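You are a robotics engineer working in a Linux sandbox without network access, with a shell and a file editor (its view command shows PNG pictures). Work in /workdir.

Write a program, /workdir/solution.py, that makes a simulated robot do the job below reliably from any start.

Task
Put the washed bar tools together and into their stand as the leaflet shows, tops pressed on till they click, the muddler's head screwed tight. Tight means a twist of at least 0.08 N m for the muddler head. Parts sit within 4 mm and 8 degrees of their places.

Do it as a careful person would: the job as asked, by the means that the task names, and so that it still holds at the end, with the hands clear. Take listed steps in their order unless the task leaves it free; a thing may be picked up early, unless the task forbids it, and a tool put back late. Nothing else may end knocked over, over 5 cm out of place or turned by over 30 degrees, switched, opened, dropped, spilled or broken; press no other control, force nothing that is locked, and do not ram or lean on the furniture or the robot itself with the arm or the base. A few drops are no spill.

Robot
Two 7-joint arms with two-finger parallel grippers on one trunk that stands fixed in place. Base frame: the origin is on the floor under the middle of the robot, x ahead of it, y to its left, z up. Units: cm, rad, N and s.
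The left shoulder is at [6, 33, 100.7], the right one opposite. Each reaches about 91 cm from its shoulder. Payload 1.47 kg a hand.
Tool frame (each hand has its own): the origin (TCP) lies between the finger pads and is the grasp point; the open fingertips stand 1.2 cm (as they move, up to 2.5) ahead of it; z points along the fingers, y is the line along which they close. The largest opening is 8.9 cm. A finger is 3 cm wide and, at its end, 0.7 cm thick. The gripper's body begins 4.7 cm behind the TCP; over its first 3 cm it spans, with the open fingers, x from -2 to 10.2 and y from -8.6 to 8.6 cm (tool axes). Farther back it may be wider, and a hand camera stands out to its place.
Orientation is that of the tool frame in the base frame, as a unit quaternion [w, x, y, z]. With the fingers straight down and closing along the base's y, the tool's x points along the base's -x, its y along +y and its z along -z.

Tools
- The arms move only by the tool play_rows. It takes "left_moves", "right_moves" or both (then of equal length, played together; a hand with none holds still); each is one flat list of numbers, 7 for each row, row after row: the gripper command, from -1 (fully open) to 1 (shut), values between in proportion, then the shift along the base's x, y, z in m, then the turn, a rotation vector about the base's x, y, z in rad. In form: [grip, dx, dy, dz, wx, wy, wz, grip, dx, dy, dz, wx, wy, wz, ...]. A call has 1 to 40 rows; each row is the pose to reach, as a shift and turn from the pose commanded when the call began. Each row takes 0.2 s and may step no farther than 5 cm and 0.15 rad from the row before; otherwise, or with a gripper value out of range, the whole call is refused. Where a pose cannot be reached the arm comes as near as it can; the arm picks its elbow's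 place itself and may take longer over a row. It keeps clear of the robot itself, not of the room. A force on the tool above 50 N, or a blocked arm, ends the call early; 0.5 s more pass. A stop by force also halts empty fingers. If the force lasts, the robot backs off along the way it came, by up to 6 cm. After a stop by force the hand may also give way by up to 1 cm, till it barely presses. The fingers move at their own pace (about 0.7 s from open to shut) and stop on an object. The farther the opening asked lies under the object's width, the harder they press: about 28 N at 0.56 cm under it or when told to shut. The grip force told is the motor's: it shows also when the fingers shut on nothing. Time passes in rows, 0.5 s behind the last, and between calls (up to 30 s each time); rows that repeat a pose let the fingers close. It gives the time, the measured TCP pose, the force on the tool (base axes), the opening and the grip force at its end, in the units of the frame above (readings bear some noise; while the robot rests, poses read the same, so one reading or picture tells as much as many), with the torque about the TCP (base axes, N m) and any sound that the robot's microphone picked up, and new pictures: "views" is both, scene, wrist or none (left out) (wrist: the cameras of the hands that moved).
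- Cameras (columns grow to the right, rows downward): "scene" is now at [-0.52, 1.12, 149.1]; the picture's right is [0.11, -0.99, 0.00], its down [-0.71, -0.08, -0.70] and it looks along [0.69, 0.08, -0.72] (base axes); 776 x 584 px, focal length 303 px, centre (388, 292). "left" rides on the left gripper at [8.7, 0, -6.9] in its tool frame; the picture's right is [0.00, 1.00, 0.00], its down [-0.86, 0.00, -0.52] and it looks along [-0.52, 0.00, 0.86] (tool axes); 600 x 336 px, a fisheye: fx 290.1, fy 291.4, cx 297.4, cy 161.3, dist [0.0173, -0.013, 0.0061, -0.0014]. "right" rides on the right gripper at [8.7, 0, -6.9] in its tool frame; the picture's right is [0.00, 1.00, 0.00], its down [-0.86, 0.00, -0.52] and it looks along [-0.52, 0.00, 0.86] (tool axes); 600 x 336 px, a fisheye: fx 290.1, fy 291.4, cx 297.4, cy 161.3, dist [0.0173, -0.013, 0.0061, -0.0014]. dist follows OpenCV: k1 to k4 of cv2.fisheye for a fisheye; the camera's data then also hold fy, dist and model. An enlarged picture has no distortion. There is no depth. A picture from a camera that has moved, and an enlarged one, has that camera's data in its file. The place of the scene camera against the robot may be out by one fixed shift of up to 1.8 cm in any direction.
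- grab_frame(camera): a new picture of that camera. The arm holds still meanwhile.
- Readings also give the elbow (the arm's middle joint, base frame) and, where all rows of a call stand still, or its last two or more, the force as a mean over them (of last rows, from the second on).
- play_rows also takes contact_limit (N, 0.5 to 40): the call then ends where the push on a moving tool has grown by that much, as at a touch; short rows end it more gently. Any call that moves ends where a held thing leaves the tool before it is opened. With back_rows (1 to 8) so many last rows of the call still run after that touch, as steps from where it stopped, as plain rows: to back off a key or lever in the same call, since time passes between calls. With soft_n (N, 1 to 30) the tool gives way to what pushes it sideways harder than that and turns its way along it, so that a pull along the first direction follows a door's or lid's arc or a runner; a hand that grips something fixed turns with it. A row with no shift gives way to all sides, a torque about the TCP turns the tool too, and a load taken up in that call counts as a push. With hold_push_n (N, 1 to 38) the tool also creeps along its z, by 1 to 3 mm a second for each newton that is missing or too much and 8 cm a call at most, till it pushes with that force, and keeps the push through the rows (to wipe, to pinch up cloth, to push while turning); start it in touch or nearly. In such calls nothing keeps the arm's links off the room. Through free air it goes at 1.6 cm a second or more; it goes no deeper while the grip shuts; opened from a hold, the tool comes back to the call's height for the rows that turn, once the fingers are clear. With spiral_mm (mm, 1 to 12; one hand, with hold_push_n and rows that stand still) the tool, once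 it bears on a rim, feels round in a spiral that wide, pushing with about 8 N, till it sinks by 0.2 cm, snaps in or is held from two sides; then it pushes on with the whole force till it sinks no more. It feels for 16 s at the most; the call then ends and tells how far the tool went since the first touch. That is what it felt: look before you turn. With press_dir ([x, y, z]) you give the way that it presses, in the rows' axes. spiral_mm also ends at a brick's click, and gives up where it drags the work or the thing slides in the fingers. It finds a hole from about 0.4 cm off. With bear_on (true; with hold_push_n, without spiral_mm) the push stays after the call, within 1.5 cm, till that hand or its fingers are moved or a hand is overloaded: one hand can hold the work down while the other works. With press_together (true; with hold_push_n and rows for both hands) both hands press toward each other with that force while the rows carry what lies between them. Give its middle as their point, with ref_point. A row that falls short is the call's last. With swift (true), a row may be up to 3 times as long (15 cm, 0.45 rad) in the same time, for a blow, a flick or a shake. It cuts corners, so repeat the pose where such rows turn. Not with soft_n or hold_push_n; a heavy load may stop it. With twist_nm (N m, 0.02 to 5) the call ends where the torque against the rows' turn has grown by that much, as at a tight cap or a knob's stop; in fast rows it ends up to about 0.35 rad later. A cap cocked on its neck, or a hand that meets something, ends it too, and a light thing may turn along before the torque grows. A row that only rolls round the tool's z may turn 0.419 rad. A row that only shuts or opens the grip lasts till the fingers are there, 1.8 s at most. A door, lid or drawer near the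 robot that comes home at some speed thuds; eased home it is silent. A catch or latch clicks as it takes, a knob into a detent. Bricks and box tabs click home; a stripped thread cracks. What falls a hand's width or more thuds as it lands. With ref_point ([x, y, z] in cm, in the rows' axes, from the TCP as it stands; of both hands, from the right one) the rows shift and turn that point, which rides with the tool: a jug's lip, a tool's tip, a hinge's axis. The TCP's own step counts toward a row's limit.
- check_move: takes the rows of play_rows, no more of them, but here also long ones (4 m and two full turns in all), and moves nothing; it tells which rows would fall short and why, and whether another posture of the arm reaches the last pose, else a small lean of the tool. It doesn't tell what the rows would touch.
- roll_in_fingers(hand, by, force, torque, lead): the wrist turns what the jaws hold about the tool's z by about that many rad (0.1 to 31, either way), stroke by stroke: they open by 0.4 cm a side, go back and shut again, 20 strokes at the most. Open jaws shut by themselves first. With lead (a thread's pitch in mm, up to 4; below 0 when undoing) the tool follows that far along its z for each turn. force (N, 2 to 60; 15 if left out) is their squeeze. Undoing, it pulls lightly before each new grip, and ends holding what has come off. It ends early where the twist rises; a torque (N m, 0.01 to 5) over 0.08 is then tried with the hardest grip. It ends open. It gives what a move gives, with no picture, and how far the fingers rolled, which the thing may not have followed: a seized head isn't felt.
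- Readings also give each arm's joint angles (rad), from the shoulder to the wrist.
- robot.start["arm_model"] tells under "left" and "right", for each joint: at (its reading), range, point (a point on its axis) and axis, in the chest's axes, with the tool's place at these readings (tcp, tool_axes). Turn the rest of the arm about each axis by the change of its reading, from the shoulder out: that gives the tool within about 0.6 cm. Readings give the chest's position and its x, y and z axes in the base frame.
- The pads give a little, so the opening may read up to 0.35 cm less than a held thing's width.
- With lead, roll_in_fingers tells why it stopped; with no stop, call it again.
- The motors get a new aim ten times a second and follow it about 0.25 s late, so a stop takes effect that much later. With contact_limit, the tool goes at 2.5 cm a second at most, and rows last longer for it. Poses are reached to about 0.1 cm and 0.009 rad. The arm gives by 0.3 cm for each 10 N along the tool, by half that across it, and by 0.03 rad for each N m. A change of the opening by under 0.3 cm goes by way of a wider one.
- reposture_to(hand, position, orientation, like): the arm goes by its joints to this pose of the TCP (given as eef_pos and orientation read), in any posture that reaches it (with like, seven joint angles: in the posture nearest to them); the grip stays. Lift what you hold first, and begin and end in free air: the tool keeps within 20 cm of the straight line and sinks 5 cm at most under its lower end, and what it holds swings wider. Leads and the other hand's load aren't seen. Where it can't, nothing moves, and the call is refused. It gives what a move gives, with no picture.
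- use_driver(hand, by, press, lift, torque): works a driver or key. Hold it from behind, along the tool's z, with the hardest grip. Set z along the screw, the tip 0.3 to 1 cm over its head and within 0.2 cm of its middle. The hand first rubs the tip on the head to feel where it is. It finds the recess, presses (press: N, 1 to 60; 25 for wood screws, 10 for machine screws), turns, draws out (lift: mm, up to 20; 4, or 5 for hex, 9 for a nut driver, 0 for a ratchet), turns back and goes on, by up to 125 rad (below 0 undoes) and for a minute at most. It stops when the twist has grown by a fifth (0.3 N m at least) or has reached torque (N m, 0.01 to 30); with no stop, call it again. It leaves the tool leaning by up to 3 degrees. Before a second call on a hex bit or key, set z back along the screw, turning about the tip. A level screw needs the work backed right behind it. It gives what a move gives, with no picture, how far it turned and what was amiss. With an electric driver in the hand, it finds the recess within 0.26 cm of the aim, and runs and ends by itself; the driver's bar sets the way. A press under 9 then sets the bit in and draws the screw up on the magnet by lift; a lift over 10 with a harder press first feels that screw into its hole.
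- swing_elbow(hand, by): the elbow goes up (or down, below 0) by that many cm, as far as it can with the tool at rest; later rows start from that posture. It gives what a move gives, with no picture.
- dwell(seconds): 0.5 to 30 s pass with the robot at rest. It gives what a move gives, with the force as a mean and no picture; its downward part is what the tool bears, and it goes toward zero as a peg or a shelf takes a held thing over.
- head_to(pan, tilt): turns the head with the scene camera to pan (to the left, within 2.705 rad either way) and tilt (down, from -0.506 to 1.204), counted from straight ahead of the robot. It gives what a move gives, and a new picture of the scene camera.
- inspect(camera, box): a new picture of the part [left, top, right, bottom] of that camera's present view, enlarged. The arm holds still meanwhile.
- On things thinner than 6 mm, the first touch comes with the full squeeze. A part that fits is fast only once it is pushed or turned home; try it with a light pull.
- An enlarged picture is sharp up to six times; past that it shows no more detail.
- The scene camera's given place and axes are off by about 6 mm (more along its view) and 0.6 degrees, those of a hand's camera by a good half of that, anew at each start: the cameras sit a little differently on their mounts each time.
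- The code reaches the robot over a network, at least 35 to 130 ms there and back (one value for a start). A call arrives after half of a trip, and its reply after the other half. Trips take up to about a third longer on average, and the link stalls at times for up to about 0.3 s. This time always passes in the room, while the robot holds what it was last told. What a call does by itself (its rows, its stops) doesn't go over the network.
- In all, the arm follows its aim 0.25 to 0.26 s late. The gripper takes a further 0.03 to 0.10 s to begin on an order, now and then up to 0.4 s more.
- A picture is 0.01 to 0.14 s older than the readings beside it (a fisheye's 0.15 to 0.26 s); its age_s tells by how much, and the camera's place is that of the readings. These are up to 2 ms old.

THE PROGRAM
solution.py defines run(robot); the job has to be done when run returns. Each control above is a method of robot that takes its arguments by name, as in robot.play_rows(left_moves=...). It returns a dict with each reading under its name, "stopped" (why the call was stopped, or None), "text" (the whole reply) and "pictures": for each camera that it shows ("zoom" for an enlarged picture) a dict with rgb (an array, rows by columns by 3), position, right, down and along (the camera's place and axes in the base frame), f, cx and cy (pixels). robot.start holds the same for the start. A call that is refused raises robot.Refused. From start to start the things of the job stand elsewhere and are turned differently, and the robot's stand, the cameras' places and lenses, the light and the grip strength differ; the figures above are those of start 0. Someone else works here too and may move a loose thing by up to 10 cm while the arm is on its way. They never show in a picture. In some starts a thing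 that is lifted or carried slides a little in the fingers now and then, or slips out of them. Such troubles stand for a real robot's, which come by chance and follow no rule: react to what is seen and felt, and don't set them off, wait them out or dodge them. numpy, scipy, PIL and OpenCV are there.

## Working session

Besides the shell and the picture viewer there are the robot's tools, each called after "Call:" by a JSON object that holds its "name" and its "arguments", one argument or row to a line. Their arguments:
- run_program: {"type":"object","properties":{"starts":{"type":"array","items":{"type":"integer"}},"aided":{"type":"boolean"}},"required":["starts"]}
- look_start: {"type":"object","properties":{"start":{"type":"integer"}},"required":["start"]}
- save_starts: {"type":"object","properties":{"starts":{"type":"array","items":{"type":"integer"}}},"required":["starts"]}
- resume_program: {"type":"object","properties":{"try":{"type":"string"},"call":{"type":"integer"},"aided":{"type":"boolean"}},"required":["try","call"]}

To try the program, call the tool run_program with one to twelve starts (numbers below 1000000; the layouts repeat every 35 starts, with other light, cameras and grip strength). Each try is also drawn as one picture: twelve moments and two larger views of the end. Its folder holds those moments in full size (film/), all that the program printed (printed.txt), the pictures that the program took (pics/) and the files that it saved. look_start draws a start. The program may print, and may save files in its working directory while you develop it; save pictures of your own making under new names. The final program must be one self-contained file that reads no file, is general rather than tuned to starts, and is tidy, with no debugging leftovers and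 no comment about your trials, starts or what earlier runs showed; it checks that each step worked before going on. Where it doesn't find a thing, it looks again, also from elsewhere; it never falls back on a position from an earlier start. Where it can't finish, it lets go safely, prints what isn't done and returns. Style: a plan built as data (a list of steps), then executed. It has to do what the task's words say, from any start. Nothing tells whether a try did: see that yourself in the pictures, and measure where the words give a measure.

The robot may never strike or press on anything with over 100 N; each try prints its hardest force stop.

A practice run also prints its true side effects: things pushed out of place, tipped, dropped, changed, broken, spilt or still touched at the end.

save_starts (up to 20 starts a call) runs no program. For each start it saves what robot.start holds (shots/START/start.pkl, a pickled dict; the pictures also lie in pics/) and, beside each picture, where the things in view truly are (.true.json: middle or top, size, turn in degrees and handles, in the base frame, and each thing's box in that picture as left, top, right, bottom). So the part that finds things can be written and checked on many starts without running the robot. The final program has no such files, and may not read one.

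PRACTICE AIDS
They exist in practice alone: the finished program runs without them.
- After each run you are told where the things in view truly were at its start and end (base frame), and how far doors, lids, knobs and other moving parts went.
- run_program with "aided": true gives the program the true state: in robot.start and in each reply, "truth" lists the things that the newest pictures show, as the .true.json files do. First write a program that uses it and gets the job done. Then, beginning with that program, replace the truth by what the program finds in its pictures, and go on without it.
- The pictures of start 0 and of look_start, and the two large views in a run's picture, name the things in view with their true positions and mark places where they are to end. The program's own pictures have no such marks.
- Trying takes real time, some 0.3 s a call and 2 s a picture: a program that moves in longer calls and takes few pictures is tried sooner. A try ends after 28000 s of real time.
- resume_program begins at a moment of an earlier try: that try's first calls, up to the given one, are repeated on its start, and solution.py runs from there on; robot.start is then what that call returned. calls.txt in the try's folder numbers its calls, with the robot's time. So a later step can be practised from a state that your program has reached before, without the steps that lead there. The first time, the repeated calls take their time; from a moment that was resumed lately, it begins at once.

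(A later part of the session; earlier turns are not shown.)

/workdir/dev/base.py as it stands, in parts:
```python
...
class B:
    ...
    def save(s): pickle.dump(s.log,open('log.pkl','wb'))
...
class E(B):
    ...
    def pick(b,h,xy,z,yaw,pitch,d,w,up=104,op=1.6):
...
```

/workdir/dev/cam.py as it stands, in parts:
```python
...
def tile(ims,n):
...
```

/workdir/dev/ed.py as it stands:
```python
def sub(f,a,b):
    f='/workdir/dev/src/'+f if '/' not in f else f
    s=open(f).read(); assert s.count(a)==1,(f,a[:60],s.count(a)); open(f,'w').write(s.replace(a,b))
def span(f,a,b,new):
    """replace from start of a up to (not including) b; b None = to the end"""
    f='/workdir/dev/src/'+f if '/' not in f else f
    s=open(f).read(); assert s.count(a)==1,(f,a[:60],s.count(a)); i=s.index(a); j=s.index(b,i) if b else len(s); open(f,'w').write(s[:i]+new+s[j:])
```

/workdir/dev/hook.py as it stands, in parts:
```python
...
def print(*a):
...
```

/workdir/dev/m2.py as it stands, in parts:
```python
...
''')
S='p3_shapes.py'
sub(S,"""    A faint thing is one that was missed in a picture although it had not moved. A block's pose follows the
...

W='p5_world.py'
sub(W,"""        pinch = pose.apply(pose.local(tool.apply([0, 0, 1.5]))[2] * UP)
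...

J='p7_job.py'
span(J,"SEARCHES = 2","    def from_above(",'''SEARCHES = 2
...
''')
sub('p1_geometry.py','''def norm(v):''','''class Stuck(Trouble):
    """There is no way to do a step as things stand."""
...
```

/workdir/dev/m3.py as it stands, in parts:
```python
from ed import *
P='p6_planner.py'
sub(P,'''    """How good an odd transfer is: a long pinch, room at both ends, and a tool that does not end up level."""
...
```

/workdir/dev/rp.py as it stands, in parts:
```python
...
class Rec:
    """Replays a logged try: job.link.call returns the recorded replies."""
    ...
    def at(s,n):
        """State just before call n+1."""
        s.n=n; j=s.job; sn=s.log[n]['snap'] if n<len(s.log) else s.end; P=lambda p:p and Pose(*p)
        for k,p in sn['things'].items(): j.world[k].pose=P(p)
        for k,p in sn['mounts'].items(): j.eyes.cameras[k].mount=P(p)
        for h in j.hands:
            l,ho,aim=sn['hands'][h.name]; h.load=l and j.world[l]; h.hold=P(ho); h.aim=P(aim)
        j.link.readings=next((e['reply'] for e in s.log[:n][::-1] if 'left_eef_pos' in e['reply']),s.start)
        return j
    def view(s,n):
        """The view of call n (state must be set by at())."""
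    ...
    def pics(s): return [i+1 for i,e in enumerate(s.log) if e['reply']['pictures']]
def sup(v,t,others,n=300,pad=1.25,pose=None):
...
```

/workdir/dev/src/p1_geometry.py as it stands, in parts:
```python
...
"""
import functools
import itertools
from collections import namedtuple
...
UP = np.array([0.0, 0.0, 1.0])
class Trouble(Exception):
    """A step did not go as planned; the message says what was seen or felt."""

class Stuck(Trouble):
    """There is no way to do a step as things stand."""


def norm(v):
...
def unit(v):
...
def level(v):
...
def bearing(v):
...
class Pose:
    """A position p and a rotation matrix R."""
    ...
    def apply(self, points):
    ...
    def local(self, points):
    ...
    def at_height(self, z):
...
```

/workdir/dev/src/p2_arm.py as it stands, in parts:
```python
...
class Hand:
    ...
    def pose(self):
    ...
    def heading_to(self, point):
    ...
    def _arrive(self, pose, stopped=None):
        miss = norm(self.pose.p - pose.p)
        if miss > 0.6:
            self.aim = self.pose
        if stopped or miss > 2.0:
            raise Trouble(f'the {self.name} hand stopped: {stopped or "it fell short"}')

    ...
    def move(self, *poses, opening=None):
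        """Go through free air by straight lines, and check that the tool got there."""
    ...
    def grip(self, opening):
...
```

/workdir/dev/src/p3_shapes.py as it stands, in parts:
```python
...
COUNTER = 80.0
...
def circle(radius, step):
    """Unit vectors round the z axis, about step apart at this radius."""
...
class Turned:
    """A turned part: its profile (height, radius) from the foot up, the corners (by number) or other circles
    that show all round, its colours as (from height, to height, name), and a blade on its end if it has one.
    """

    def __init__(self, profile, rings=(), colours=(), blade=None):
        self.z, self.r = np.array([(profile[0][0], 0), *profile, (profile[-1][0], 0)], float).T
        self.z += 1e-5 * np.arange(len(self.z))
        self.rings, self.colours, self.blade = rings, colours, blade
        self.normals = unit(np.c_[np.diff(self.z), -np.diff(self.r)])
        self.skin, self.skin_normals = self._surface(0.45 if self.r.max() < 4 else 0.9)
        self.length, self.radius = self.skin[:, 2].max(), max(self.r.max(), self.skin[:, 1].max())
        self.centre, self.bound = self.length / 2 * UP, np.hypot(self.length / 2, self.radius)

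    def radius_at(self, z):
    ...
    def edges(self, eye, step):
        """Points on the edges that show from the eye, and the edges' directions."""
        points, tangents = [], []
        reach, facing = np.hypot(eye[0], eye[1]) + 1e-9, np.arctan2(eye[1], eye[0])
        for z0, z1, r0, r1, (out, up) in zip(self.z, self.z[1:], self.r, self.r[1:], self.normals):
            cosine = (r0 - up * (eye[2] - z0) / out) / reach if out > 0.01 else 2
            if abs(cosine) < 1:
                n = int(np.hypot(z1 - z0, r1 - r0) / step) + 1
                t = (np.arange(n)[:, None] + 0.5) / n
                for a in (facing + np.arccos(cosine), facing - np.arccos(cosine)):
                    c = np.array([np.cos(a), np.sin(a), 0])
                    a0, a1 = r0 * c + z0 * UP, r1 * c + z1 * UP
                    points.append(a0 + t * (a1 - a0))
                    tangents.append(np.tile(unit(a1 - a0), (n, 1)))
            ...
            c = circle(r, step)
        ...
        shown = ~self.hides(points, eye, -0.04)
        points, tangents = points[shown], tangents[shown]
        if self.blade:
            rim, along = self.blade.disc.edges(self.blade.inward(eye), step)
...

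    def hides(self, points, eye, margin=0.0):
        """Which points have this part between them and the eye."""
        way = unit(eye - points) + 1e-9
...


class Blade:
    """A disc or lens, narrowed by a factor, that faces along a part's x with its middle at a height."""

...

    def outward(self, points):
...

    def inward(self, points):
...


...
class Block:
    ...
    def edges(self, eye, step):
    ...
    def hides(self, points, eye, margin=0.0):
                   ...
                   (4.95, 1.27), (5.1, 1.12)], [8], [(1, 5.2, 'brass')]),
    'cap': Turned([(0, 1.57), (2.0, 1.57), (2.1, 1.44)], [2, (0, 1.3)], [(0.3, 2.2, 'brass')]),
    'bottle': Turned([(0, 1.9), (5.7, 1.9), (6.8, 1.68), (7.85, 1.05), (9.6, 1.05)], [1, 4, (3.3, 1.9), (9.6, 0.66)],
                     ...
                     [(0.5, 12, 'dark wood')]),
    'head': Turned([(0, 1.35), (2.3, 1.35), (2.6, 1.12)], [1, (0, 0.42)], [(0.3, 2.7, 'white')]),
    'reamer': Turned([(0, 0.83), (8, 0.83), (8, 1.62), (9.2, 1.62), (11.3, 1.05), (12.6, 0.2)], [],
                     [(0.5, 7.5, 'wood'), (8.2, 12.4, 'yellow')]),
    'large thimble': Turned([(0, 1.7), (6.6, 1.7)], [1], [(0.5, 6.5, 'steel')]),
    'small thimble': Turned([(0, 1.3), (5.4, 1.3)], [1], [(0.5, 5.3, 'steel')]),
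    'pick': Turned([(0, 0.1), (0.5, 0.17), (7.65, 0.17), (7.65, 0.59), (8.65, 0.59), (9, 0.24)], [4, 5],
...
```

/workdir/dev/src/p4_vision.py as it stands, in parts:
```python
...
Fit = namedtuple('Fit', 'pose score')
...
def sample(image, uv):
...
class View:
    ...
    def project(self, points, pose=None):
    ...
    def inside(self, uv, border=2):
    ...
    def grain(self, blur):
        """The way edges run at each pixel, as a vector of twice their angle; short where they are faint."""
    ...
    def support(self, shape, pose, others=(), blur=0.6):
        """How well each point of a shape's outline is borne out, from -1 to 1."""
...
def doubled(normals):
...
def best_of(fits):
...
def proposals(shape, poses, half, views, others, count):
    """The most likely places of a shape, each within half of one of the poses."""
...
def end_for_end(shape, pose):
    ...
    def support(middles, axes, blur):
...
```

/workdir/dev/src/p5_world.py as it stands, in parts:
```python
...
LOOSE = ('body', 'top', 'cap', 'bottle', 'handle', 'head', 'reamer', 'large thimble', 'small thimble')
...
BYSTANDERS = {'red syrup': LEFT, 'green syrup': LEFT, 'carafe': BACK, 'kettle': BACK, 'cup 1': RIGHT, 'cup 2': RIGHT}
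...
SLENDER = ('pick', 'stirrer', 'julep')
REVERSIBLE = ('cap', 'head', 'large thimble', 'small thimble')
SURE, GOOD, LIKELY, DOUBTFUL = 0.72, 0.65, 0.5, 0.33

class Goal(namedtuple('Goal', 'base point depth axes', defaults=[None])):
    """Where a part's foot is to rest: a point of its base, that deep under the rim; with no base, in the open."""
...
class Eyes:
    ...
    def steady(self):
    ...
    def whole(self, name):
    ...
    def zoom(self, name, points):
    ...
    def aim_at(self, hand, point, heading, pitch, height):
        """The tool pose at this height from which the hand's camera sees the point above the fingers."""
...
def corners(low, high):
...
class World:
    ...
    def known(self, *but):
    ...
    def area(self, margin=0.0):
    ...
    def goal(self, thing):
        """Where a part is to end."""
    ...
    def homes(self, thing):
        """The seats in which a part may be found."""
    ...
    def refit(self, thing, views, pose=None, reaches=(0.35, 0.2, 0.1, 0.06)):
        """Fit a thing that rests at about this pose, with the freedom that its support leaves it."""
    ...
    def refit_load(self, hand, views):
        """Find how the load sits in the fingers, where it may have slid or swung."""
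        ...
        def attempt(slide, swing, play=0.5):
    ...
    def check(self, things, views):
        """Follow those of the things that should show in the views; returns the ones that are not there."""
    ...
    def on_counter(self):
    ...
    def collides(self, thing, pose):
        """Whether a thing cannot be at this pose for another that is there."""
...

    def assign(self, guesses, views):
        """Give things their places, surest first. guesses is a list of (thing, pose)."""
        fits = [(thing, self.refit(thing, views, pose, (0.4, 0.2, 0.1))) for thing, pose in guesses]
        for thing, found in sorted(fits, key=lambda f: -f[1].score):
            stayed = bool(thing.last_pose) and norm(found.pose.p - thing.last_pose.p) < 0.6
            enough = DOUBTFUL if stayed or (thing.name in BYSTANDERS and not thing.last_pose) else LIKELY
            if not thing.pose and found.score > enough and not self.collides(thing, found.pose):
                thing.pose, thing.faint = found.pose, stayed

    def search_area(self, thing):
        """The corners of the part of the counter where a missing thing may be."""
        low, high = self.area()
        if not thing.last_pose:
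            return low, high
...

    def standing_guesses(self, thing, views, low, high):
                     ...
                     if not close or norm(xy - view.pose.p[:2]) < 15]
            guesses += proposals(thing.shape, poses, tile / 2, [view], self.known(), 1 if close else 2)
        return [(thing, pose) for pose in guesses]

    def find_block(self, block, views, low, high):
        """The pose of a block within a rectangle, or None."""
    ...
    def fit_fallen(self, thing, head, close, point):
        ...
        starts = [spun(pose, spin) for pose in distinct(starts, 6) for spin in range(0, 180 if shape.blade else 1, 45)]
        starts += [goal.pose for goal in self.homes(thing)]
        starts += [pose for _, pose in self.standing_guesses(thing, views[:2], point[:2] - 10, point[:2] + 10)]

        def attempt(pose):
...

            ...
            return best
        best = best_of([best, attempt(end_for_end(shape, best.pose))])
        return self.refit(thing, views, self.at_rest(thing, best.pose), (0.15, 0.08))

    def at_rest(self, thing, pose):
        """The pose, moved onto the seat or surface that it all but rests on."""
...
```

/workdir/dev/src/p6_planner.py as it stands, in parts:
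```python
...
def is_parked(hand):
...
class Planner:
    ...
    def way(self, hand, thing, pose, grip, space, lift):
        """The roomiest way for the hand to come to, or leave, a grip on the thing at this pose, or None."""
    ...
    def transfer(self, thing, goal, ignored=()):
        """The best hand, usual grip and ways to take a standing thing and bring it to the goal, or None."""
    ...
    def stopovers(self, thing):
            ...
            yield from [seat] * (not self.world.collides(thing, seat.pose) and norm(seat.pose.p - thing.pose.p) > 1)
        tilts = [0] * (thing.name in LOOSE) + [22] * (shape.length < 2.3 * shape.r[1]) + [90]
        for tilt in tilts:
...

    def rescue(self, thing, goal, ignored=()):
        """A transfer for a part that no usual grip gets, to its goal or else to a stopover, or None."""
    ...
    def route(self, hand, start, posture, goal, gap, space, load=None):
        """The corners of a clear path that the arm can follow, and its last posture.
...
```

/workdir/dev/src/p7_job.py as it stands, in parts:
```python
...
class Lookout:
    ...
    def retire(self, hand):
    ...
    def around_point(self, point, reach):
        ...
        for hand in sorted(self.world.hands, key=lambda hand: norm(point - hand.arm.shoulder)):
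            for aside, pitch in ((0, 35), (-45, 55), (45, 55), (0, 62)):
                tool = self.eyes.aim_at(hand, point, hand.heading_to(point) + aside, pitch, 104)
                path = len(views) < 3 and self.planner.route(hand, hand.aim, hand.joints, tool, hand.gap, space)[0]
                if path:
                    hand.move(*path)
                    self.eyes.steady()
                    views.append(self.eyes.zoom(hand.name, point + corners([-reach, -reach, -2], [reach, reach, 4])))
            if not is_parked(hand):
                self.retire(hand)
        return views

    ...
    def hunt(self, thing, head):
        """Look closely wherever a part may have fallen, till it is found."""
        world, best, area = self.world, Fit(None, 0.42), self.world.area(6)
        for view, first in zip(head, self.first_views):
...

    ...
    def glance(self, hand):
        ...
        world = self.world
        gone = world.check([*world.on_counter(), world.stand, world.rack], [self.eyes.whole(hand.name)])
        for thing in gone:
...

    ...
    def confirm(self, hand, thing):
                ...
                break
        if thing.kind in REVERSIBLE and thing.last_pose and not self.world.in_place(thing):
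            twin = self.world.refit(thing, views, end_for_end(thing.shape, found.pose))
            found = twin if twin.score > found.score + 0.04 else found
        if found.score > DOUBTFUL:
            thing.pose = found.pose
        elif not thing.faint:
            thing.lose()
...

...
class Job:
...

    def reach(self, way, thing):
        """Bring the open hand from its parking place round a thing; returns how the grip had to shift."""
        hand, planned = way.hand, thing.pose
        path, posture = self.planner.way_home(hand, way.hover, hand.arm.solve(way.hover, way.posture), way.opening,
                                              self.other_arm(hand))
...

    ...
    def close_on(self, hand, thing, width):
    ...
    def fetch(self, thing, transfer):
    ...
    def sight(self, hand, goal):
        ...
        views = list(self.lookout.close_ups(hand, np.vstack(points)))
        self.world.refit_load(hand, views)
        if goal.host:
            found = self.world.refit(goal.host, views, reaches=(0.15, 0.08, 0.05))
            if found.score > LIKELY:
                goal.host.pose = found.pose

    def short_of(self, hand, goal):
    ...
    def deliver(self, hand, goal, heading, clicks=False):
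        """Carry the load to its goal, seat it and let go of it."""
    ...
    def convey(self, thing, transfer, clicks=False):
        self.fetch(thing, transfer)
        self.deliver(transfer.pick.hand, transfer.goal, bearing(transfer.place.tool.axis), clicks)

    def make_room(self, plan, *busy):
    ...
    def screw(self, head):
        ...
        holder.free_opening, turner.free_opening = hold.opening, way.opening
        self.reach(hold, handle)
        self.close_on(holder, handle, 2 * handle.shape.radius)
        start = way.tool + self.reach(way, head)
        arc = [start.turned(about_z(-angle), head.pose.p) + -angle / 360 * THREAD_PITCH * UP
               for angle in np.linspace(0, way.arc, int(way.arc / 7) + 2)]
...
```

View /tmp/a.png

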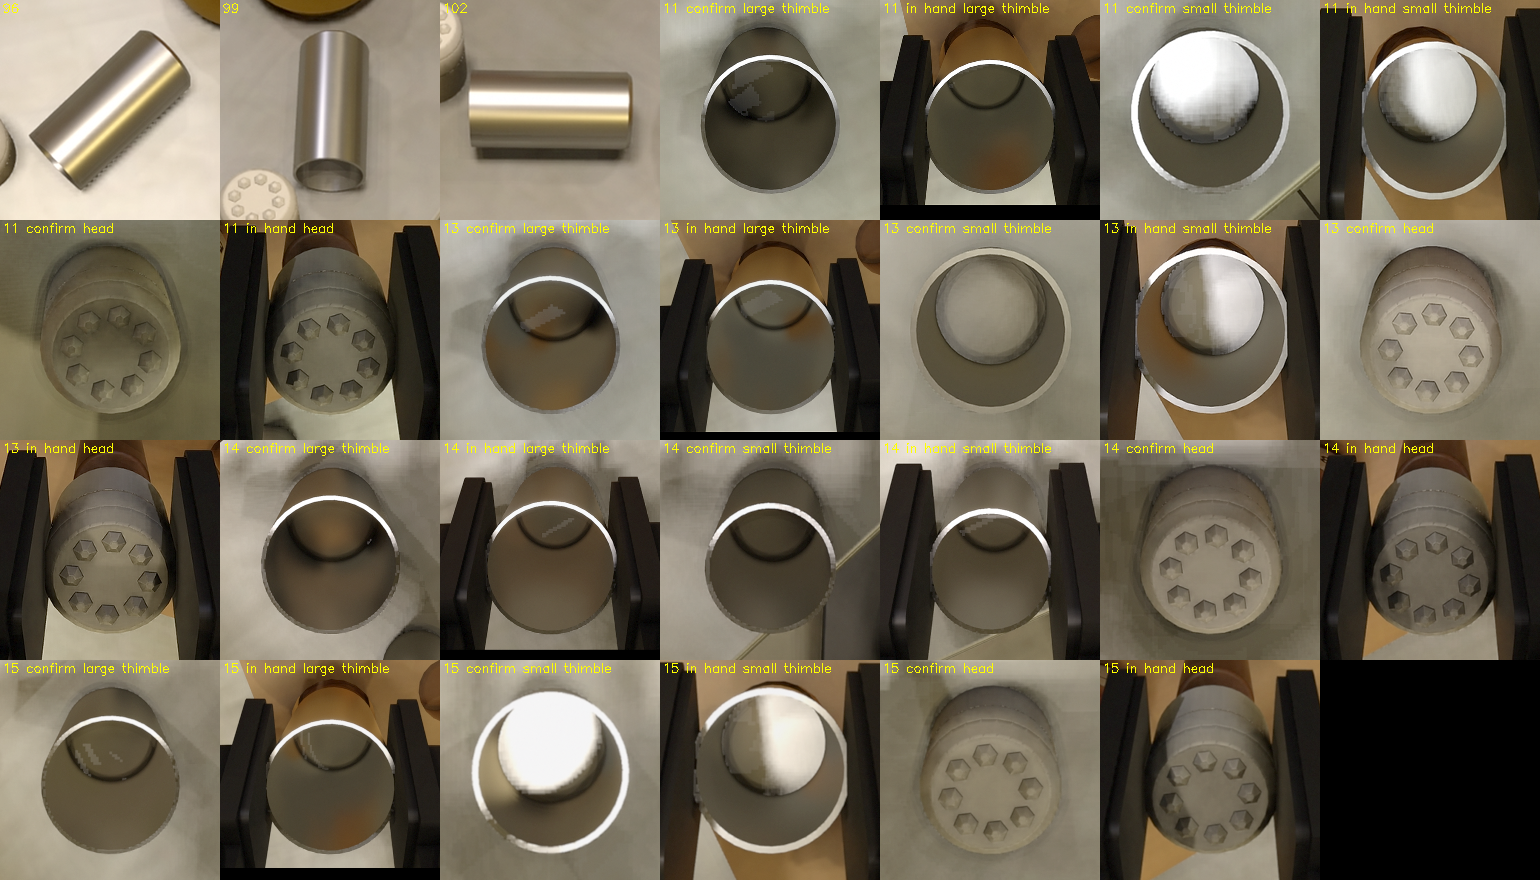

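```bash
cd /workdir/dev; python3 - <<'E'
from ed import *
f='p3_shapes.py'
sub(f,'''    """A turned part: its profile (height, radius) from the foot up, the corners (by number) or other circles
    that show all round, its colours as (from height, to height, name), and a blade on its end if it has one.
    """

    def __init__(self, profile, rings=(), colours=(), blade=None):''','''    """A turned part: its profile (height, radius) from the foot up, the corners (by number) or other circles
    that show all round, and its colours as (from height, to height, name). It may have a blade on its end, or be
    hollow, with (height of the mouth, height of the floor, radius).
    """

    def __init__(self, profile, rings=(), colours=(), blade=None, hollow=None):''')
sub(f,"self.rings, self.colours, self.blade = rings, colours, blade","self.rings, self.colours, self.blade, self.hollow = rings, colours, blade, hollow")
span(f,"        points, tangents = points[shown], tangents[shown]\n","    def hides(self, points, eye, margin=0.0):\n        \"\"\"Which points have this part",'''        points, tangents = [points[shown]], [tangents[shown]]
        if self.blade:
            rim, along = self.blade.disc.edges(self.blade.inward(eye), step)
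            points.append(self.blade.outward(rim))
            tangents.append(along @ self.blade.axes.T)
        if self.hollow:
            mouth, floor, radius = self.hollow
            c, part_way = circle(radius, step), (mouth - floor) / (eye[2] - floor + 1e-9)
            c = c[(norm(radius * c + part_way * level(eye - radius * c)) < radius - 0.1) & (0 < part_way < 1)]
            points.append(radius * c + floor * UP)
            tangents.append(np.cross(UP, c))
        return np.vstack(points), np.vstack(tangents)

''')
sub('p6_planner.py',"[22] * (shape.length < 2.3 * shape.r[1])","[22] * bool(shape.length < 2.3 * shape.r[1])")
E
cat > x3.py <<'E'
from rp import *
import re
def ringscore(v,pose,z,r,mouth,rr):
    eye=pose.local(v.pose.p); c=circle(r,0.05); pw=(mouth-z)/(eye[2]-z+1e-9)
    if abs(z-mouth)>1e-6: c=c[(norm(r*c+pw*level(eye-r*c))<rr-0.1)&(0<pw<1)]
    if len(c)<5: return None
    P=pose.apply(r*c+z*UP); uv=v.project(P); al=unit(v.project(P+0.05*np.cross(UP,c)@pose.R.T)-uv); n=al[:,::-1]*[1,-1]
    return norm(sample(v.image,uv+0.7*n)-sample(v.image,uv-0.7*n)).mean(), (sample(v.grain(0.6),uv)[:,:2]*doubled(n)).sum(1).mean()
D={}
for s in (11,13,14,15,16,18):
    run=f'015_start{s}'; r=Rec(run); tr=open(r.dir+'/trace.txt').read()
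    for name in ('large thimble','small thimble'):
        for m in list(re.finditer(r'#(\d+) t\d+ (confirm|in hand) '+name,tr))[:2]:
            n=int(m[1]); j=r.at(n); k=[x for x in r.pics() if x<=n and r.log[x-1]['args'].get('camera')!='scene'][-1]
            D.setdefault(name,[]).append((r.view(k),j.world[name].pose))
r=Rec('016_start5'); j=r.at(192); t=j.world['cap']
D['cap']=[(r.view(n),end_for_end(t.shape,t.pose)) for n in (184,187,190)]
r=Rec('016_start0'); j=r.at(177); t=j.world['cap']
D['cap']+=[(r.view(n),end_for_end(t.shape,t.pose)) for n in (169,172,175)]
for name,mouth,zs,rs in (('large thimble',6.6,np.arange(0,1.2,.15),np.arange(1.35,1.7,.05)),('small thimble',5.4,np.arange(0,1.2,.15),np.arange(0.95,1.3,.05)),('cap',0,[0,*np.arange(1.2,2.1,.1)],np.arange(1.2,1.6,.04))):
    print(name,'r',rs)
    for z in zs:
        print('%.2f'%z,np.array([np.mean([x[1] for x in (ringscore(v,p,z,rr,mouth,rs[-2]) for v,p in D[name]) if x]) for rr in rs]).round(2))
E
OMP_NUM_THREADS=1 python3 x3.py
```

```text
large thimble r [1.35 1.4  1.45 1.5  1.55 1.6  1.65]
0.00 [0.05 0.33 0.67 0.66 0.63 0.47 0.61]
0.15 [0.16 0.66 0.69 0.66 0.51 0.48 0.81]
0.30 [0.55 0.74 0.65 0.58 0.36 0.77 0.81]
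0.45 [0.74 0.69 0.62 0.38 0.66 0.83 0.64]
0.60 [0.75 0.64 0.45 0.52 0.8  0.73 0.33]
0.75 [0.7  0.51 0.48 0.71 0.76 0.45 0.09]
0.90 [0.56 0.48 0.61 0.73 0.54 0.19 0.03]
1.05 [0.49 0.59 0.66 0.58 0.3  0.07 0.02]
small thimble r [0.95 1.   1.05 1.1  1.15 1.2  1.25 1.3 ]
0.00 [0.21 0.35 0.4  0.43 0.4  0.57 0.74 0.64]
0.15 [0.27 0.41 0.42 0.4  0.39 0.65 0.78 0.56]
0.30 [0.38 0.44 0.42 0.35 0.44 0.76 0.74 0.42]
0.45 [0.44 0.42 0.38 0.31 0.61 0.78 0.67 0.27]
0.60 [0.46 0.41 0.32 0.39 0.68 0.77 0.5  0.17]
0.75 [0.45 0.36 0.32 0.48 0.73 0.69 0.32 0.12]
0.90 [0.41 0.32 0.38 0.56 0.71 0.55 0.21 0.11]
1.05 [0.37 0.35 0.43 0.58 0.63 0.42 0.16 0.11]
cap r [1.2  1.24 1.28 1.32 1.36 1.4  1.44 1.48 1.52 1.56 1.6 ]
0.00 [0.25 0.36 0.49 0.62 0.73 0.82 0.83 0.8  0.77 0.82 0.82]
1.20 [0.42 0.44 0.46 0.46 0.4  0.33 0.25 0.19 0.14 0.12 0.13]
1.30 [0.4  0.45 0.49 0.51 0.49 0.44 0.35 0.26 0.18 0.15 0.14]
1.40 [0.35 0.37 0.45 0.53 0.55 0.53 0.47 0.38 0.29 0.21 0.16]
1.50 [0.38 0.37 0.37 0.43 0.52 0.56 0.55 0.5  0.42 0.34 0.26]
1.60 [0.38 0.4  0.41 0.39 0.41 0.49 0.53 0.54 0.5  0.45 0.38]
1.70 [0.39 0.36 0.39 0.44 0.45 0.44 0.47 0.51 0.51 0.49 0.45]
1.80 [0.38 0.34 0.33 0.37 0.43 0.47 0.48 0.48 0.51 0.5  0.46]
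1.90 [0.48 0.43 0.37 0.34 0.34 0.38 0.44 0.47 0.49 0.51 0.51]
2.00 [0.5  0.49 0.45 0.41 0.39 0.38 0.39 0.4  0.41 0.45 0.48]
```

```bash
cd /workdir/dev; python3 - <<'E'
from ed import *
f='p3_shapes.py'
sub(f,"[2, (0, 1.3)], [(0.3, 2.2, 'brass')]),","[2, (0, 1.38)], [(0.3, 2.2, 'brass')], hollow=(0, 1.5, 1.38)),")
sub(f,"Turned([(0, 1.7), (6.6, 1.7)], [1], [(0.5, 6.5, 'steel')]),","Turned([(0, 1.55), (0.15, 1.7), (6.6, 1.7)], [2], [(0.5, 6.5, 'steel')], hollow=(6.6, 0.4, 1.6)),")
sub(f,"Turned([(0, 1.3), (5.4, 1.3)], [1], [(0.5, 5.3, 'steel')]),","Turned([(0, 1.15), (0.15, 1.3), (5.4, 1.3)], [2], [(0.5, 5.3, 'steel')], hollow=(5.4, 0.4, 1.2)),")
E
cat > x4.py <<'E'
from rp import *
import re
def both(j,t,views,pose):
    a=j.world.refit(t,views,pose); b=j.world.refit(t,views,end_for_end(t.shape,pose)); return a,b
for name in ('cap','head','large thimble','small thimble'):
    out=[]
    for s in (11,13,14,15,16,17,18,19):
        run=f'015_start{s}'; r=Rec(run); tr=open(r.dir+'/trace.txt').read()
        m=list(re.finditer(r'#(\d+) t\d+ confirm '+name+r' .*score ([\d.]+) TRUE d\[(.*?)\]',tr))[0]
        n=int(m[1]); j=r.at(n); k=[x for x in r.pics() if x<=n and r.log[x-1]['args'].get('camera')!='scene'][-1]
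        t=j.world[name]; a,b=both(j,t,[r.view(k)],t.pose); out.append('%s>%.2f/%.2f d%.2f'%(m[2],a.score,b.score,norm(a.pose.p-t.pose.p)))
    print(name,*out,sep=' | ')
for run,n,ns,name in (('016_start5',192,(184,187,190),'cap'),('016_start0',177,(169,172,175),'cap'),('016_start4',104,(96,99,102),'small thimble')):
    r=Rec(run); j=r.at(n); t=j.world[name]; V=[r.view(k) for k in ns]
    print(run,name,['%.2f/%.2f'%tuple(x.score for x in both(j,t,vs,t.pose)) for vs in [V]+[[v] for v in V]])
E
OMP_NUM_THREADS=1 python3 x4.py
```

```text
cap | 0.84>0.84/0.64 d0.00 | 0.90>0.90/0.85 d0.00 | 0.81>0.81/0.65 d0.00 | 0.85>0.85/0.69 d0.00 | 0.87>0.87/0.69 d0.00 | 0.86>0.86/0.72 d0.00 | 0.70>0.76/0.66 d0.07 | 0.89>0.89/0.73 d0.00
head | 0.78>0.78/0.55 d0.00 | 0.74>0.74/0.58 d0.00 | 0.74>0.74/0.55 d0.00 | 0.61>0.63/0.49 d0.00 | 0.65>0.65/0.52 d0.00 | 0.69>0.69/0.63 d0.00 | 0.70>0.70/0.59 d0.00 | 0.71>0.71/0.55 d0.00
large thimble | 0.94>0.92/0.79 d0.00 | 0.81>0.80/0.65 d0.00 | 0.80>0.79/0.76 d0.00 | 0.91>0.91/0.81 d0.00 | 0.86>0.81/0.72 d0.00 | 0.86>0.84/0.77 d0.00 | 0.90>0.87/0.79 d0.00 | 0.82>0.83/0.71 d0.00
small thimble | 0.91>0.85/0.78 d0.00 | 0.76>0.81/0.67 d0.00 | 0.80>0.82/0.76 d0.00 | 0.92>0.89/0.90 d0.00 | 0.78>0.80/0.70 d0.01 | 0.98>0.91/0.97 d0.00 | 0.87>0.87/0.79 d0.00 | 0.75>0.75/0.66 d0.00
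016_start5 cap ['0.92/0.86', '0.95/0.90', '0.91/0.88', '0.91/0.83']
016_start0 cap ['0.60/0.37', '0.50/0.33', '0.68/0.62', '0.49/0.24']
016_start4 small thimble ['0.81/0.79', '0.73/0.75', '0.90/0.81', '0.85/0.86']
```

```bash
cd /workdir/dev; python3 - <<'E'
from ed import *
f='p3_shapes.py'
sub(f,'''It may have a blade on its end, or be
    hollow, with (height of the mouth, height of the floor, radius).''','''It may have a blade on its end, or a
    hollow: the height of its open end, and the height and radius of a circle that shows through that end alone.''')
span(f,"        if self.hollow:\n","    def hides(self, points, eye, margin=0.0):\n        \"\"\"Which points have this part",'''        return np.vstack(points), np.vstack(tangents)

''')
sub(f,"self.blade, self.hollow = rings, colours, blade, hollow","self.blade = rings, colours, blade\n        self.hollow = hollow and Hollow(*hollow, self.r.max() - 0.25)")
sub(f,'''class Blade:''','''class Hollow(namedtuple('Hollow', 'end height radius mouth')):
    def edges(self, eye, step):
        c, part_way = circle(self.radius, step), (self.end - self.height) / (eye[2] - self.height + 1e-9)
        c = c[(norm(self.radius * c + part_way * level(eye - self.radius * c)) < self.mouth) & (0 < part_way < 1)]
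        return self.radius * c + self.height * UP, np.cross(UP, c)


class Blade:''')
sub(f,"[1, (0, 0.42)], [(0.3, 2.7, 'white')]),","[1], [(0.3, 2.7, 'white')], hollow=(0, 0.01, 0.42)),")
E
cat > x4.py <<'E'
from rp import *
import re
def ev(j,t,views,pose):
    s=np.concatenate([v.support(t.shape.hollow,pose,j.world.known(t)) for v in views]); return '%.2f(%d)'%(s.mean() if len(s) else 0,len(s))
def both(j,t,views,pose): return ev(j,t,views,pose)+'/'+ev(j,t,views,end_for_end(t.shape,pose))
for name in ('cap','head','large thimble','small thimble'):
  for what in ('confirm','in hand'):
    out=[]
    for s in (10,11,13,14,15,16,17,18,19):
        run=f'015_start{s}'; r=Rec(run); tr=open(r.dir+'/trace.txt').read()
        for m in list(re.finditer(r'#(\d+) t\d+ '+what+' '+name+r' .*score ([\d.]+)',tr))[:2]:
            n=int(m[1]); j=r.at(n); k=[x for x in r.pics() if x<=n and r.log[x-1]['args'].get('camera')!='scene'][-1]
            t=j.world[name]; out.append(both(j,t,[r.view(k)],t.pose))
    print(name,what,*out)
for run,n,ns,name in (('016_start5',192,(184,187,190),'cap'),('016_start0',177,(169,172,175),'cap'),('016_start0',193,(192,),'cap'),('016_start0',205,(204,),'cap'),('016_start0',210,(209,),'cap'),('016_start4',104,(96,99,102),'small thimble')):
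    r=Rec(run); j=r.at(n); t=j.world[name]; V=[r.view(k) for k in ns]
    print(run,name,[both(j,t,vs,t.pose) for vs in [V]+[[v] for v in V]])
E
OMP_NUM_THREADS=1 python3 x4.py
```

```text
cap confirm 0.00(0)/-0.02(82) 0.00(0)/0.16(6) 0.00(0)/0.16(179) 0.00(0)/-0.23(3) 0.00(0)/0.01(82) 0.00(0)/-0.21(5) 0.00(0)/0.01(88) 0.00(0)/-0.00(3) 0.00(0)/0.05(84) 0.00(0)/-0.03(2) 0.00(0)/0.07(88) 0.00(0)/0.11(7) 0.00(0)/0.17(102) 0.00(0)/0.23(12) 0.00(0)/-0.03(84) 0.00(0)/-0.01(6)
cap in hand 0.00(0)/0.06(85) 0.00(0)/-0.01(87) 0.00(0)/-0.06(86) 0.00(0)/0.01(86) 0.00(0)/0.02(86) 0.00(0)/0.00(87) 0.00(0)/0.18(101) 0.00(0)/0.03(87)
head confirm 0.00(0)/0.10(58) 0.00(0)/0.05(58) 0.00(0)/-0.01(58) 0.00(0)/0.00(58) 0.00(0)/0.04(58) 0.00(0)/0.00(58) 0.00(0)/0.02(58) 0.00(0)/-0.00(58) 0.00(0)/0.01(58) 0.00(0)/0.04(58) 0.00(0)/0.02(58) 0.00(0)/0.05(58) 0.00(0)/0.18(58) 0.00(0)/0.02(58) 0.00(0)/0.02(58) 0.00(0)/0.05(58) 0.00(0)/0.06(58) 0.00(0)/0.08(58)
head in hand 0.00(0)/0.01(58) 0.00(0)/-0.01(58) 0.00(0)/-0.01(58) 0.00(0)/0.01(58) 0.00(0)/0.01(58) 0.00(0)/0.04(58) 0.00(0)/-0.01(58) 0.00(0)/0.04(58) 0.00(0)/0.04(58)
large thimble confirm 0.87(90)/0.00(0) 0.00(0)/0.00(0) 0.80(86)/0.00(0) 0.00(0)/0.00(0) 0.77(82)/0.00(0) 0.00(0)/0.00(0) 0.69(79)/0.00(0) 0.84(82)/0.00(0) 0.89(79)/0.00(0) 0.00(0)/0.00(0) 0.49(81)/0.00(0) 0.00(0)/0.00(0) 0.64(84)/0.00(0) 0.00(0)/0.00(0) 0.73(89)/0.00(0) 0.88(85)/0.00(0) 0.88(82)/0.00(0) 0.88(94)/0.00(0)
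large thimble in hand 0.93(74)/0.00(0) 0.93(81)/0.00(0) 0.94(77)/0.00(0) 0.93(73)/0.00(0) 0.93(78)/0.00(0) 0.92(79)/0.00(0) 0.95(74)/0.00(0) 0.96(78)/0.00(0) 0.91(81)/0.00(0) 0.72(70)/0.00(0) 0.92(84)/0.00(0) 0.94(88)/0.00(0)
small thimble confirm 0.54(35)/0.00(0) 0.00(0)/0.00(0) 0.70(75)/0.00(0) 0.00(0)/0.00(0) 0.89(85)/0.00(0) 0.00(0)/0.00(0) 0.94(50)/0.00(0) 0.88(54)/0.00(0) 0.83(75)/0.00(0) 0.00(0)/0.00(0) 0.82(78)/0.00(0) 0.00(0)/0.00(0) 0.77(91)/0.00(0) 0.00(0)/0.00(0) 0.88(56)/0.00(0) 0.89(54)/0.00(0) 0.77(57)/0.00(0) 0.88(60)/0.00(0)
small thimble in hand 0.83(22)/0.00(0) 0.36(73)/0.00(0) 0.38(65)/0.00(0) 0.94(89)/0.00(0) 0.88(48)/0.00(0) 0.92(48)/0.00(0) 0.82(89)/0.00(0) 0.63(78)/0.00(0) 0.68(94)/0.00(0) 0.59(49)/0.00(0) 0.73(88)/0.00(0) 0.92(56)/0.00(0) 0.93(49)/0.00(0)
016_start5 cap ['0.00(0)/0.63(120)', '0.00(0)/0.62(49)', '0.00(0)/0.58(36)', '0.00(0)/0.70(35)']
016_start0 cap ['0.00(0)/0.63(98)', '0.00(0)/0.55(31)', '0.00(0)/0.51(25)', '0.00(0)/0.76(42)']
016_start0 cap ['0.00(0)/0.23(77)', '0.00(0)/0.23(77)']
016_start0 cap ['0.00(0)/0.53(85)', '0.00(0)/0.53(85)']
016_start0 cap ['0.00(0)/0.56(85)', '0.00(0)/0.56(85)']
016_start4 small thimble ['0.00(0)/0.00(0)', '0.00(0)/0.00(0)', '0.00(0)/0.00(0)', '0.00(0)/0.00(0)']
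```

```bash
cd /workdir/dev; cat > x5.py <<'E'
from rp import *
r=Rec('016_start3')
for n in range(190,199):
    e=r.log[n-1]; print(n,e['name'],{k:(v if 'moves' not in k else len(v)//7) for k,v in e['args'].items()}, e['reply'].get('left_eef_pos'), e['snap']['hands']['left'][2][0].round(1), e['reply']['text'][:300].replace('\n',' | ') if n==197 else '')
j=r.at(197); print(j.hands[0].aim.p, j.hands[0].joints)
r=Rec('016_start8'); j=r.at(142)
V=[r.view(n) for n in r.pics() if 127<n<=131]
print([(v.n,v.camera.name) for v in V])
t=j.world['head']; K=j.world.known()
ims=[sup(v,t,K,pad=4) for v in V if v.inside(v.project(t.middle))]+[sup(v,t,K,pad=4,pose=Pose([63.2,35.9,80])) for v in V if v.inside(v.project(np.array([63.2,35.9,80])))]
save(tile(ims,4))
E
OMP_NUM_THREADS=1 python3 x5.py
```

```text
190 reposture_to {'hand': 'right', 'position': [38.0, -48.0, 114.0], 'orientation': [np.float64(-0.02255756611314983), np.float64(0.9622501868990583), np.float64(0.08418598282936918), np.float64(0.2578341604962995)], 'like': [np.float64(0.0), np.float64(-0.2), np.float64(0.0), np.float64(1.9), np.float64(0.0), np.float64(1.0), np.float64(0.0)]} [38.03, 47.97, 113.98] [ 38.  48. 114.] 
191 play_rows {'left_moves': 16} [56.64, 8.2, 103.92] [ 38.  48. 114.] 
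192 dwell {'seconds': 0.5} [56.64, 8.22, 103.93] [ 56.7   8.2 104. ] 
193 inspect {'camera': 'left', 'box': [200, 16, 400, 211]} None [ 56.7   8.2 104. ] 
194 play_rows {'left_moves': 11} [59.32, 22.56, 103.9] [ 56.7   8.2 104. ] 
195 dwell {'seconds': 0.5} [59.31, 22.54, 103.9] [ 59.4  22.6 104. ] 
196 inspect {'camera': 'left', 'box': [211, 39, 372, 193]} None [ 59.4  22.6 104. ] 
197 play_rows {'left_moves': 19} [46.62, 2.17, 103.92] [ 59.4  22.6 104. ] t: 442.7 | left_eef_pos: [46.62, 2.17, 103.92] | left_orientation: [-0.006, 0.887, 0.01, 0.461] | left_wrist_force: [0.8, 0.9, 0.1] | left_torque: [-0.01, 0.0, -0.04] | left_finger_gap: 0.03 | left_grip_force: 21.6 | left_joint angles: [-0.651, -1.121, 1.333, 2.393, 0.887, 0.449, 0.25] | left_elbow: [-11.62, 13.19,
198 play_rows {'left_moves': 16} [38.14, 47.87, 113.99] [ 46.6   2.2 103.9] 
[ 46.62   2.17 103.92] [-0.651 -1.121  1.333  2.393  0.887  0.449  0.25 ]
[(130, 'scene'), (131, 'scene')]
```

View /tmp/a.png

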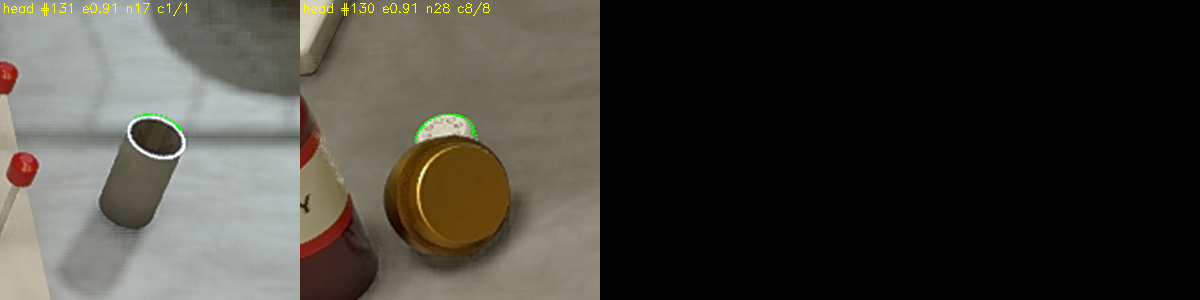

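```bash
cd /workdir/dev; python3 - <<'E'
from ed import *
sub('p1_geometry.py','''class Stuck(Trouble):''','''class Blocked(Trouble):
    """An arm did not get to where it was sent."""


class Stuck(Trouble):''')
s=open('src/p2_arm.py').read().replace("raise Trouble(f'the {self.name} hand stopped","raise Blocked(f'the {self.name} hand stopped"); open('src/p2_arm.py','w').write(s)
f='p5_world.py'
sub(f,"REVERSIBLE = ('cap', 'head', 'large thimble', 'small thimble')\n","")
span(f,"    def assign(self, guesses, views):","    def search_area",'''    def assign(self, guesses, views):
        """Give things their places, surest first, and near ones before far ones. guesses is a list of (thing, pose)."""
        fits = []
        for thing, pose in guesses:
            pose, score = self.refit(thing, views, pose, (0.4, 0.2, 0.1))
            moved = norm(pose.p - thing.last_pose.p) if thing.last_pose else np.nan
            fits.append((score - 0.2 * (moved > 20), moved < 0.6, thing, pose))
        for score, stayed, thing, pose in sorted(fits, key=lambda f: -f[0]):
            enough = DOUBTFUL if stayed or (thing.name in BYSTANDERS and not thing.last_pose) else LIKELY
            if not thing.pose and score > enough and not self.collides(thing, pose):
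                thing.pose, thing.faint = pose, stayed

''')
sub(f,'''            guesses += proposals(thing.shape, poses, tile / 2, [view], self.known(), 1 if close else 2)
''','''            guesses += proposals(thing.shape, poses, tile / 2, [view], self.known(), 1 if close else 2)
        if thing.last_pose:
            guesses += proposals(thing.shape, [Pose(thing.last_pose.at_height(COUNTER).p)], 2, views, self.known(), 1)
''')
sub(f,"        starts += [goal.pose for goal in self.homes(thing)]\n","        starts += [thing.last_pose, *(goal.pose for goal in self.homes(thing))]\n")
span(f,"        best = best_of([best, attempt(end_for_end(shape, best.pose))])","    def at_rest",'''        twin = attempt(end_for_end(shape, best.pose))
        if norm(best.pose.apply(shape.centre) - thing.last_pose.apply(shape.centre)) < 2:
            twin = twin._replace(score=twin.score + 0.05 * (twin.pose.axis @ thing.last_pose.axis))
        pose, score = self.refit(thing, views, self.at_rest(thing, best_of([best, twin]).pose), (0.15, 0.08))
        return Fit(end_for_end(shape, pose) if self.reversed(thing, pose, close) else pose, score)

    def reversed(self, thing, pose, views):
        """Whether the views show the hollow of a part that has been out of sight to be at its other end."""
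        if not (thing.shape.hollow and thing.last_pose):
            return False
        as_is, turned = (sum((view.support(thing.shape.hollow, p, self.known(thing)) - 0.3).sum() for view in views)
                         for p in (pose, end_for_end(thing.shape, pose)))
        return turned > as_is + 6

''')
f='p7_job.py'
span(f,"            for aside, pitch in ((0, 35), (-45, 55), (45, 55), (0, 62)):","            if not is_parked(hand):\n                self.retire(hand)\n        return views",'''            for aside, pitch in ((0, 35), (-45, 55), (45, 55), (0, 62)):
                tool = self.eyes.aim_at(hand, point, hand.heading_to(point) + aside, pitch, 104)
                path = len(views) < 3 and self.planner.route(hand, hand.aim, hand.joints, tool, hand.gap, space)[0]
                if path:
                    with contextlib.suppress(Blocked):
                        hand.move(*path)
                    self.eyes.steady()
                    views.append(self.eyes.zoom(hand.name, point + corners([-reach, -reach, -2], [reach, reach, 4])))
''')
sub('p1_geometry.py',"import functools\n","import contextlib\nimport functools\n")
sub(f,"world, best, area = self.world, Fit(None, 0.42), self.world.area(6)","world, best, area = self.world, Fit(None, 0.45 if thing.searches else 0.6), self.world.area(6)")
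span(f,"        if thing.kind in REVERSIBLE","        if found.score > DOUBTFUL:\n            thing.pose = found.pose\n        elif not thing.faint",'''        if found.score > LIKELY and self.world.reversed(thing, found.pose, views[:1]):
            thing.pose = end_for_end(thing.shape, found.pose)
            raise Trouble(f'the {thing.name} is the other way round')
''')
sub(f,'''        self.world.refit_load(hand, views)
        if goal.host:''','''        self.world.refit_load(hand, views)
        if self.world.reversed(thing, thing.pose, views[:1]) and goal is not hand.origin:
            origin = end_for_end(thing.shape, hand.origin.pose)
            hand.hold, hand.origin = end_for_end(thing.shape, hand.hold), Goal(None, origin.p, 0, origin.R)
            raise Trouble(f'the {thing.name} is the other way round')
        if goal.host:''')
sub(f,'''    def reach(self, way, thing):
        """Bring the open hand from its parking place round a thing; returns how the grip had to shift."""
        hand, planned = way.hand, thing.pose
''','''    @contextlib.contextmanager
    def trying(self, way):
        """Remember a way on which the arm is blocked, so that another is planned next time."""
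        try:
            yield
        except Blocked:
            self.planner.failed.append(way.tool)
            raise

    def reach(self, way, thing):
        """Bring the open hand from its parking place round a thing; returns how the grip had to shift."""
        hand, planned = way.hand, thing.pose
''')
sub(f,'''        self.fetch(thing, transfer)
        self.deliver(transfer.pick.hand, transfer.goal, bearing(transfer.place.tool.axis), clicks)
''','''        with self.trying(transfer.pick):
            self.fetch(thing, transfer)
        with self.trying(transfer.place):
            self.deliver(transfer.pick.hand, transfer.goal, bearing(transfer.place.tool.axis), clicks)
''')
sub(f,'''        self.reach(hold, handle)
        self.close_on(holder, handle, 2 * handle.shape.radius)
        start = way.tool + self.reach(way, head)
''','''        with self.trying(hold):
            self.reach(hold, handle)
        self.close_on(holder, handle, 2 * handle.shape.radius)
        with self.trying(way):
            start = way.tool + self.reach(way, head)
''')
sub(f,"        gone = world.check([*world.on_counter(), world.stand, world.rack], [self.eyes.whole(hand.name)])",
"        near = [thing for thing in world.on_counter() if thing.name in LOOSE or norm(thing.middle - hand.pose.p) < 35]\n        gone = world.check([*near, world.stand, world.rack], [self.eyes.whole(hand.name)])")
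E
cat > x6.py <<'E'
from rp import *
def show(tag,f):
    t0=time.time(); r=f(); 
    print(tag,'NONE' if not r else '%s p%.0f h%.0f r%.2f -> p%.0f h%.0f r%.2f m%.1f %s'%(r.pick.hand.name,180-r.pick.tool.tilt,bearing(r.pick.tool.axis),r.pick.room,180-r.place.tool.tilt,bearing(r.place.tool.axis),r.place.room,r.grip.merit,r.goal.base.name if r.goal.base else (r.goal.pose.p.round(1),round(r.goal.pose.tilt))),'%.0fs'%(time.time()-t0),flush=True); return r
if __name__=='__main__':
  for run,n,name,flip in (('016_start2',82,'body',0),('016_start4',104,'body',0),('016_start4',104,'small thimble',0),('016_start8',142,'top',0),('016_start5',192,'cap',0),('016_start5',192,'cap',1),('016_start0',177,'cap',1),('016_start3',95,'handle',0)):
    r=Rec(run); j=r.at(n); w=j.world; t=w[name]
    if run=='016_start8': w['head'].pose=Pose([63.2,35.9,80])
    if flip: t.pose=end_for_end(t.shape,t.pose)
    waiting=[x for x in w.known(t) if x.name in LOOSE and x.on_counter()]
    show(run+' '+name,lambda:j.planner.rescue(t,w.goal(t))) or show('   ignoring',lambda:j.planner.rescue(t,w.goal(t),waiting))
E
OMP_NUM_THREADS=1 python3 x6.py
```

```text
016_start2 body NONE 10s
   ignoring left p50 h-5 r0.87 -> p47 h15 r1.46 m1.1 (array([64.3, 35.8, 83. ]), 90) 10s
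016_start4 body left p30 h7 r0.80 -> p82 h8 r0.50 m1.0 (array([68.2, 25.9, 80. ]), 0) 40s
016_start4 small thimble left p16 h123 r0.60 -> p75 h-14 r0.97 m0.8 stand 20s
016_start8 top left p13 h64 r0.47 -> p47 h15 r1.60 m0.8 (array([51.6, 30.8, 83. ]), 90) 4s
016_start5 cap NONE 11s
   ignoring NONE 10s
016_start5 cap NONE 6s
   ignoring NONE 6s
016_start0 cap NONE 3s
   ignoring left p26 h95 r1.02 -> p30 h0 r1.60 m0.9 (array([55.2, 25.8, 81.8]), 90) 4s
016_start3 handle left p15 h-18 r1.32 -> p75 h-23 r1.60 m0.8 stand 10s
```

```bash
cd /workdir/dev; cat > x7.py <<'E'
from rp import *
ims=[]
for run,ns in (('016_start2',(74,77,80)),('016_start4',(85,88,91)),('016_start8',(134,137,140)),('016_start5',(184,187,190))):
    r=Rec(run); r.at(ns[0])
    for n in ns:
        im=gam(r.view(n).rgb,.7); ims.append(cv2.resize(im,(400,int(400*im.shape[0]/im.shape[1])),interpolation=cv2.INTER_AREA))
save(tile(ims,3))
E
OMP_NUM_THREADS=1 python3 x7.py
```

```text
(no output)
```

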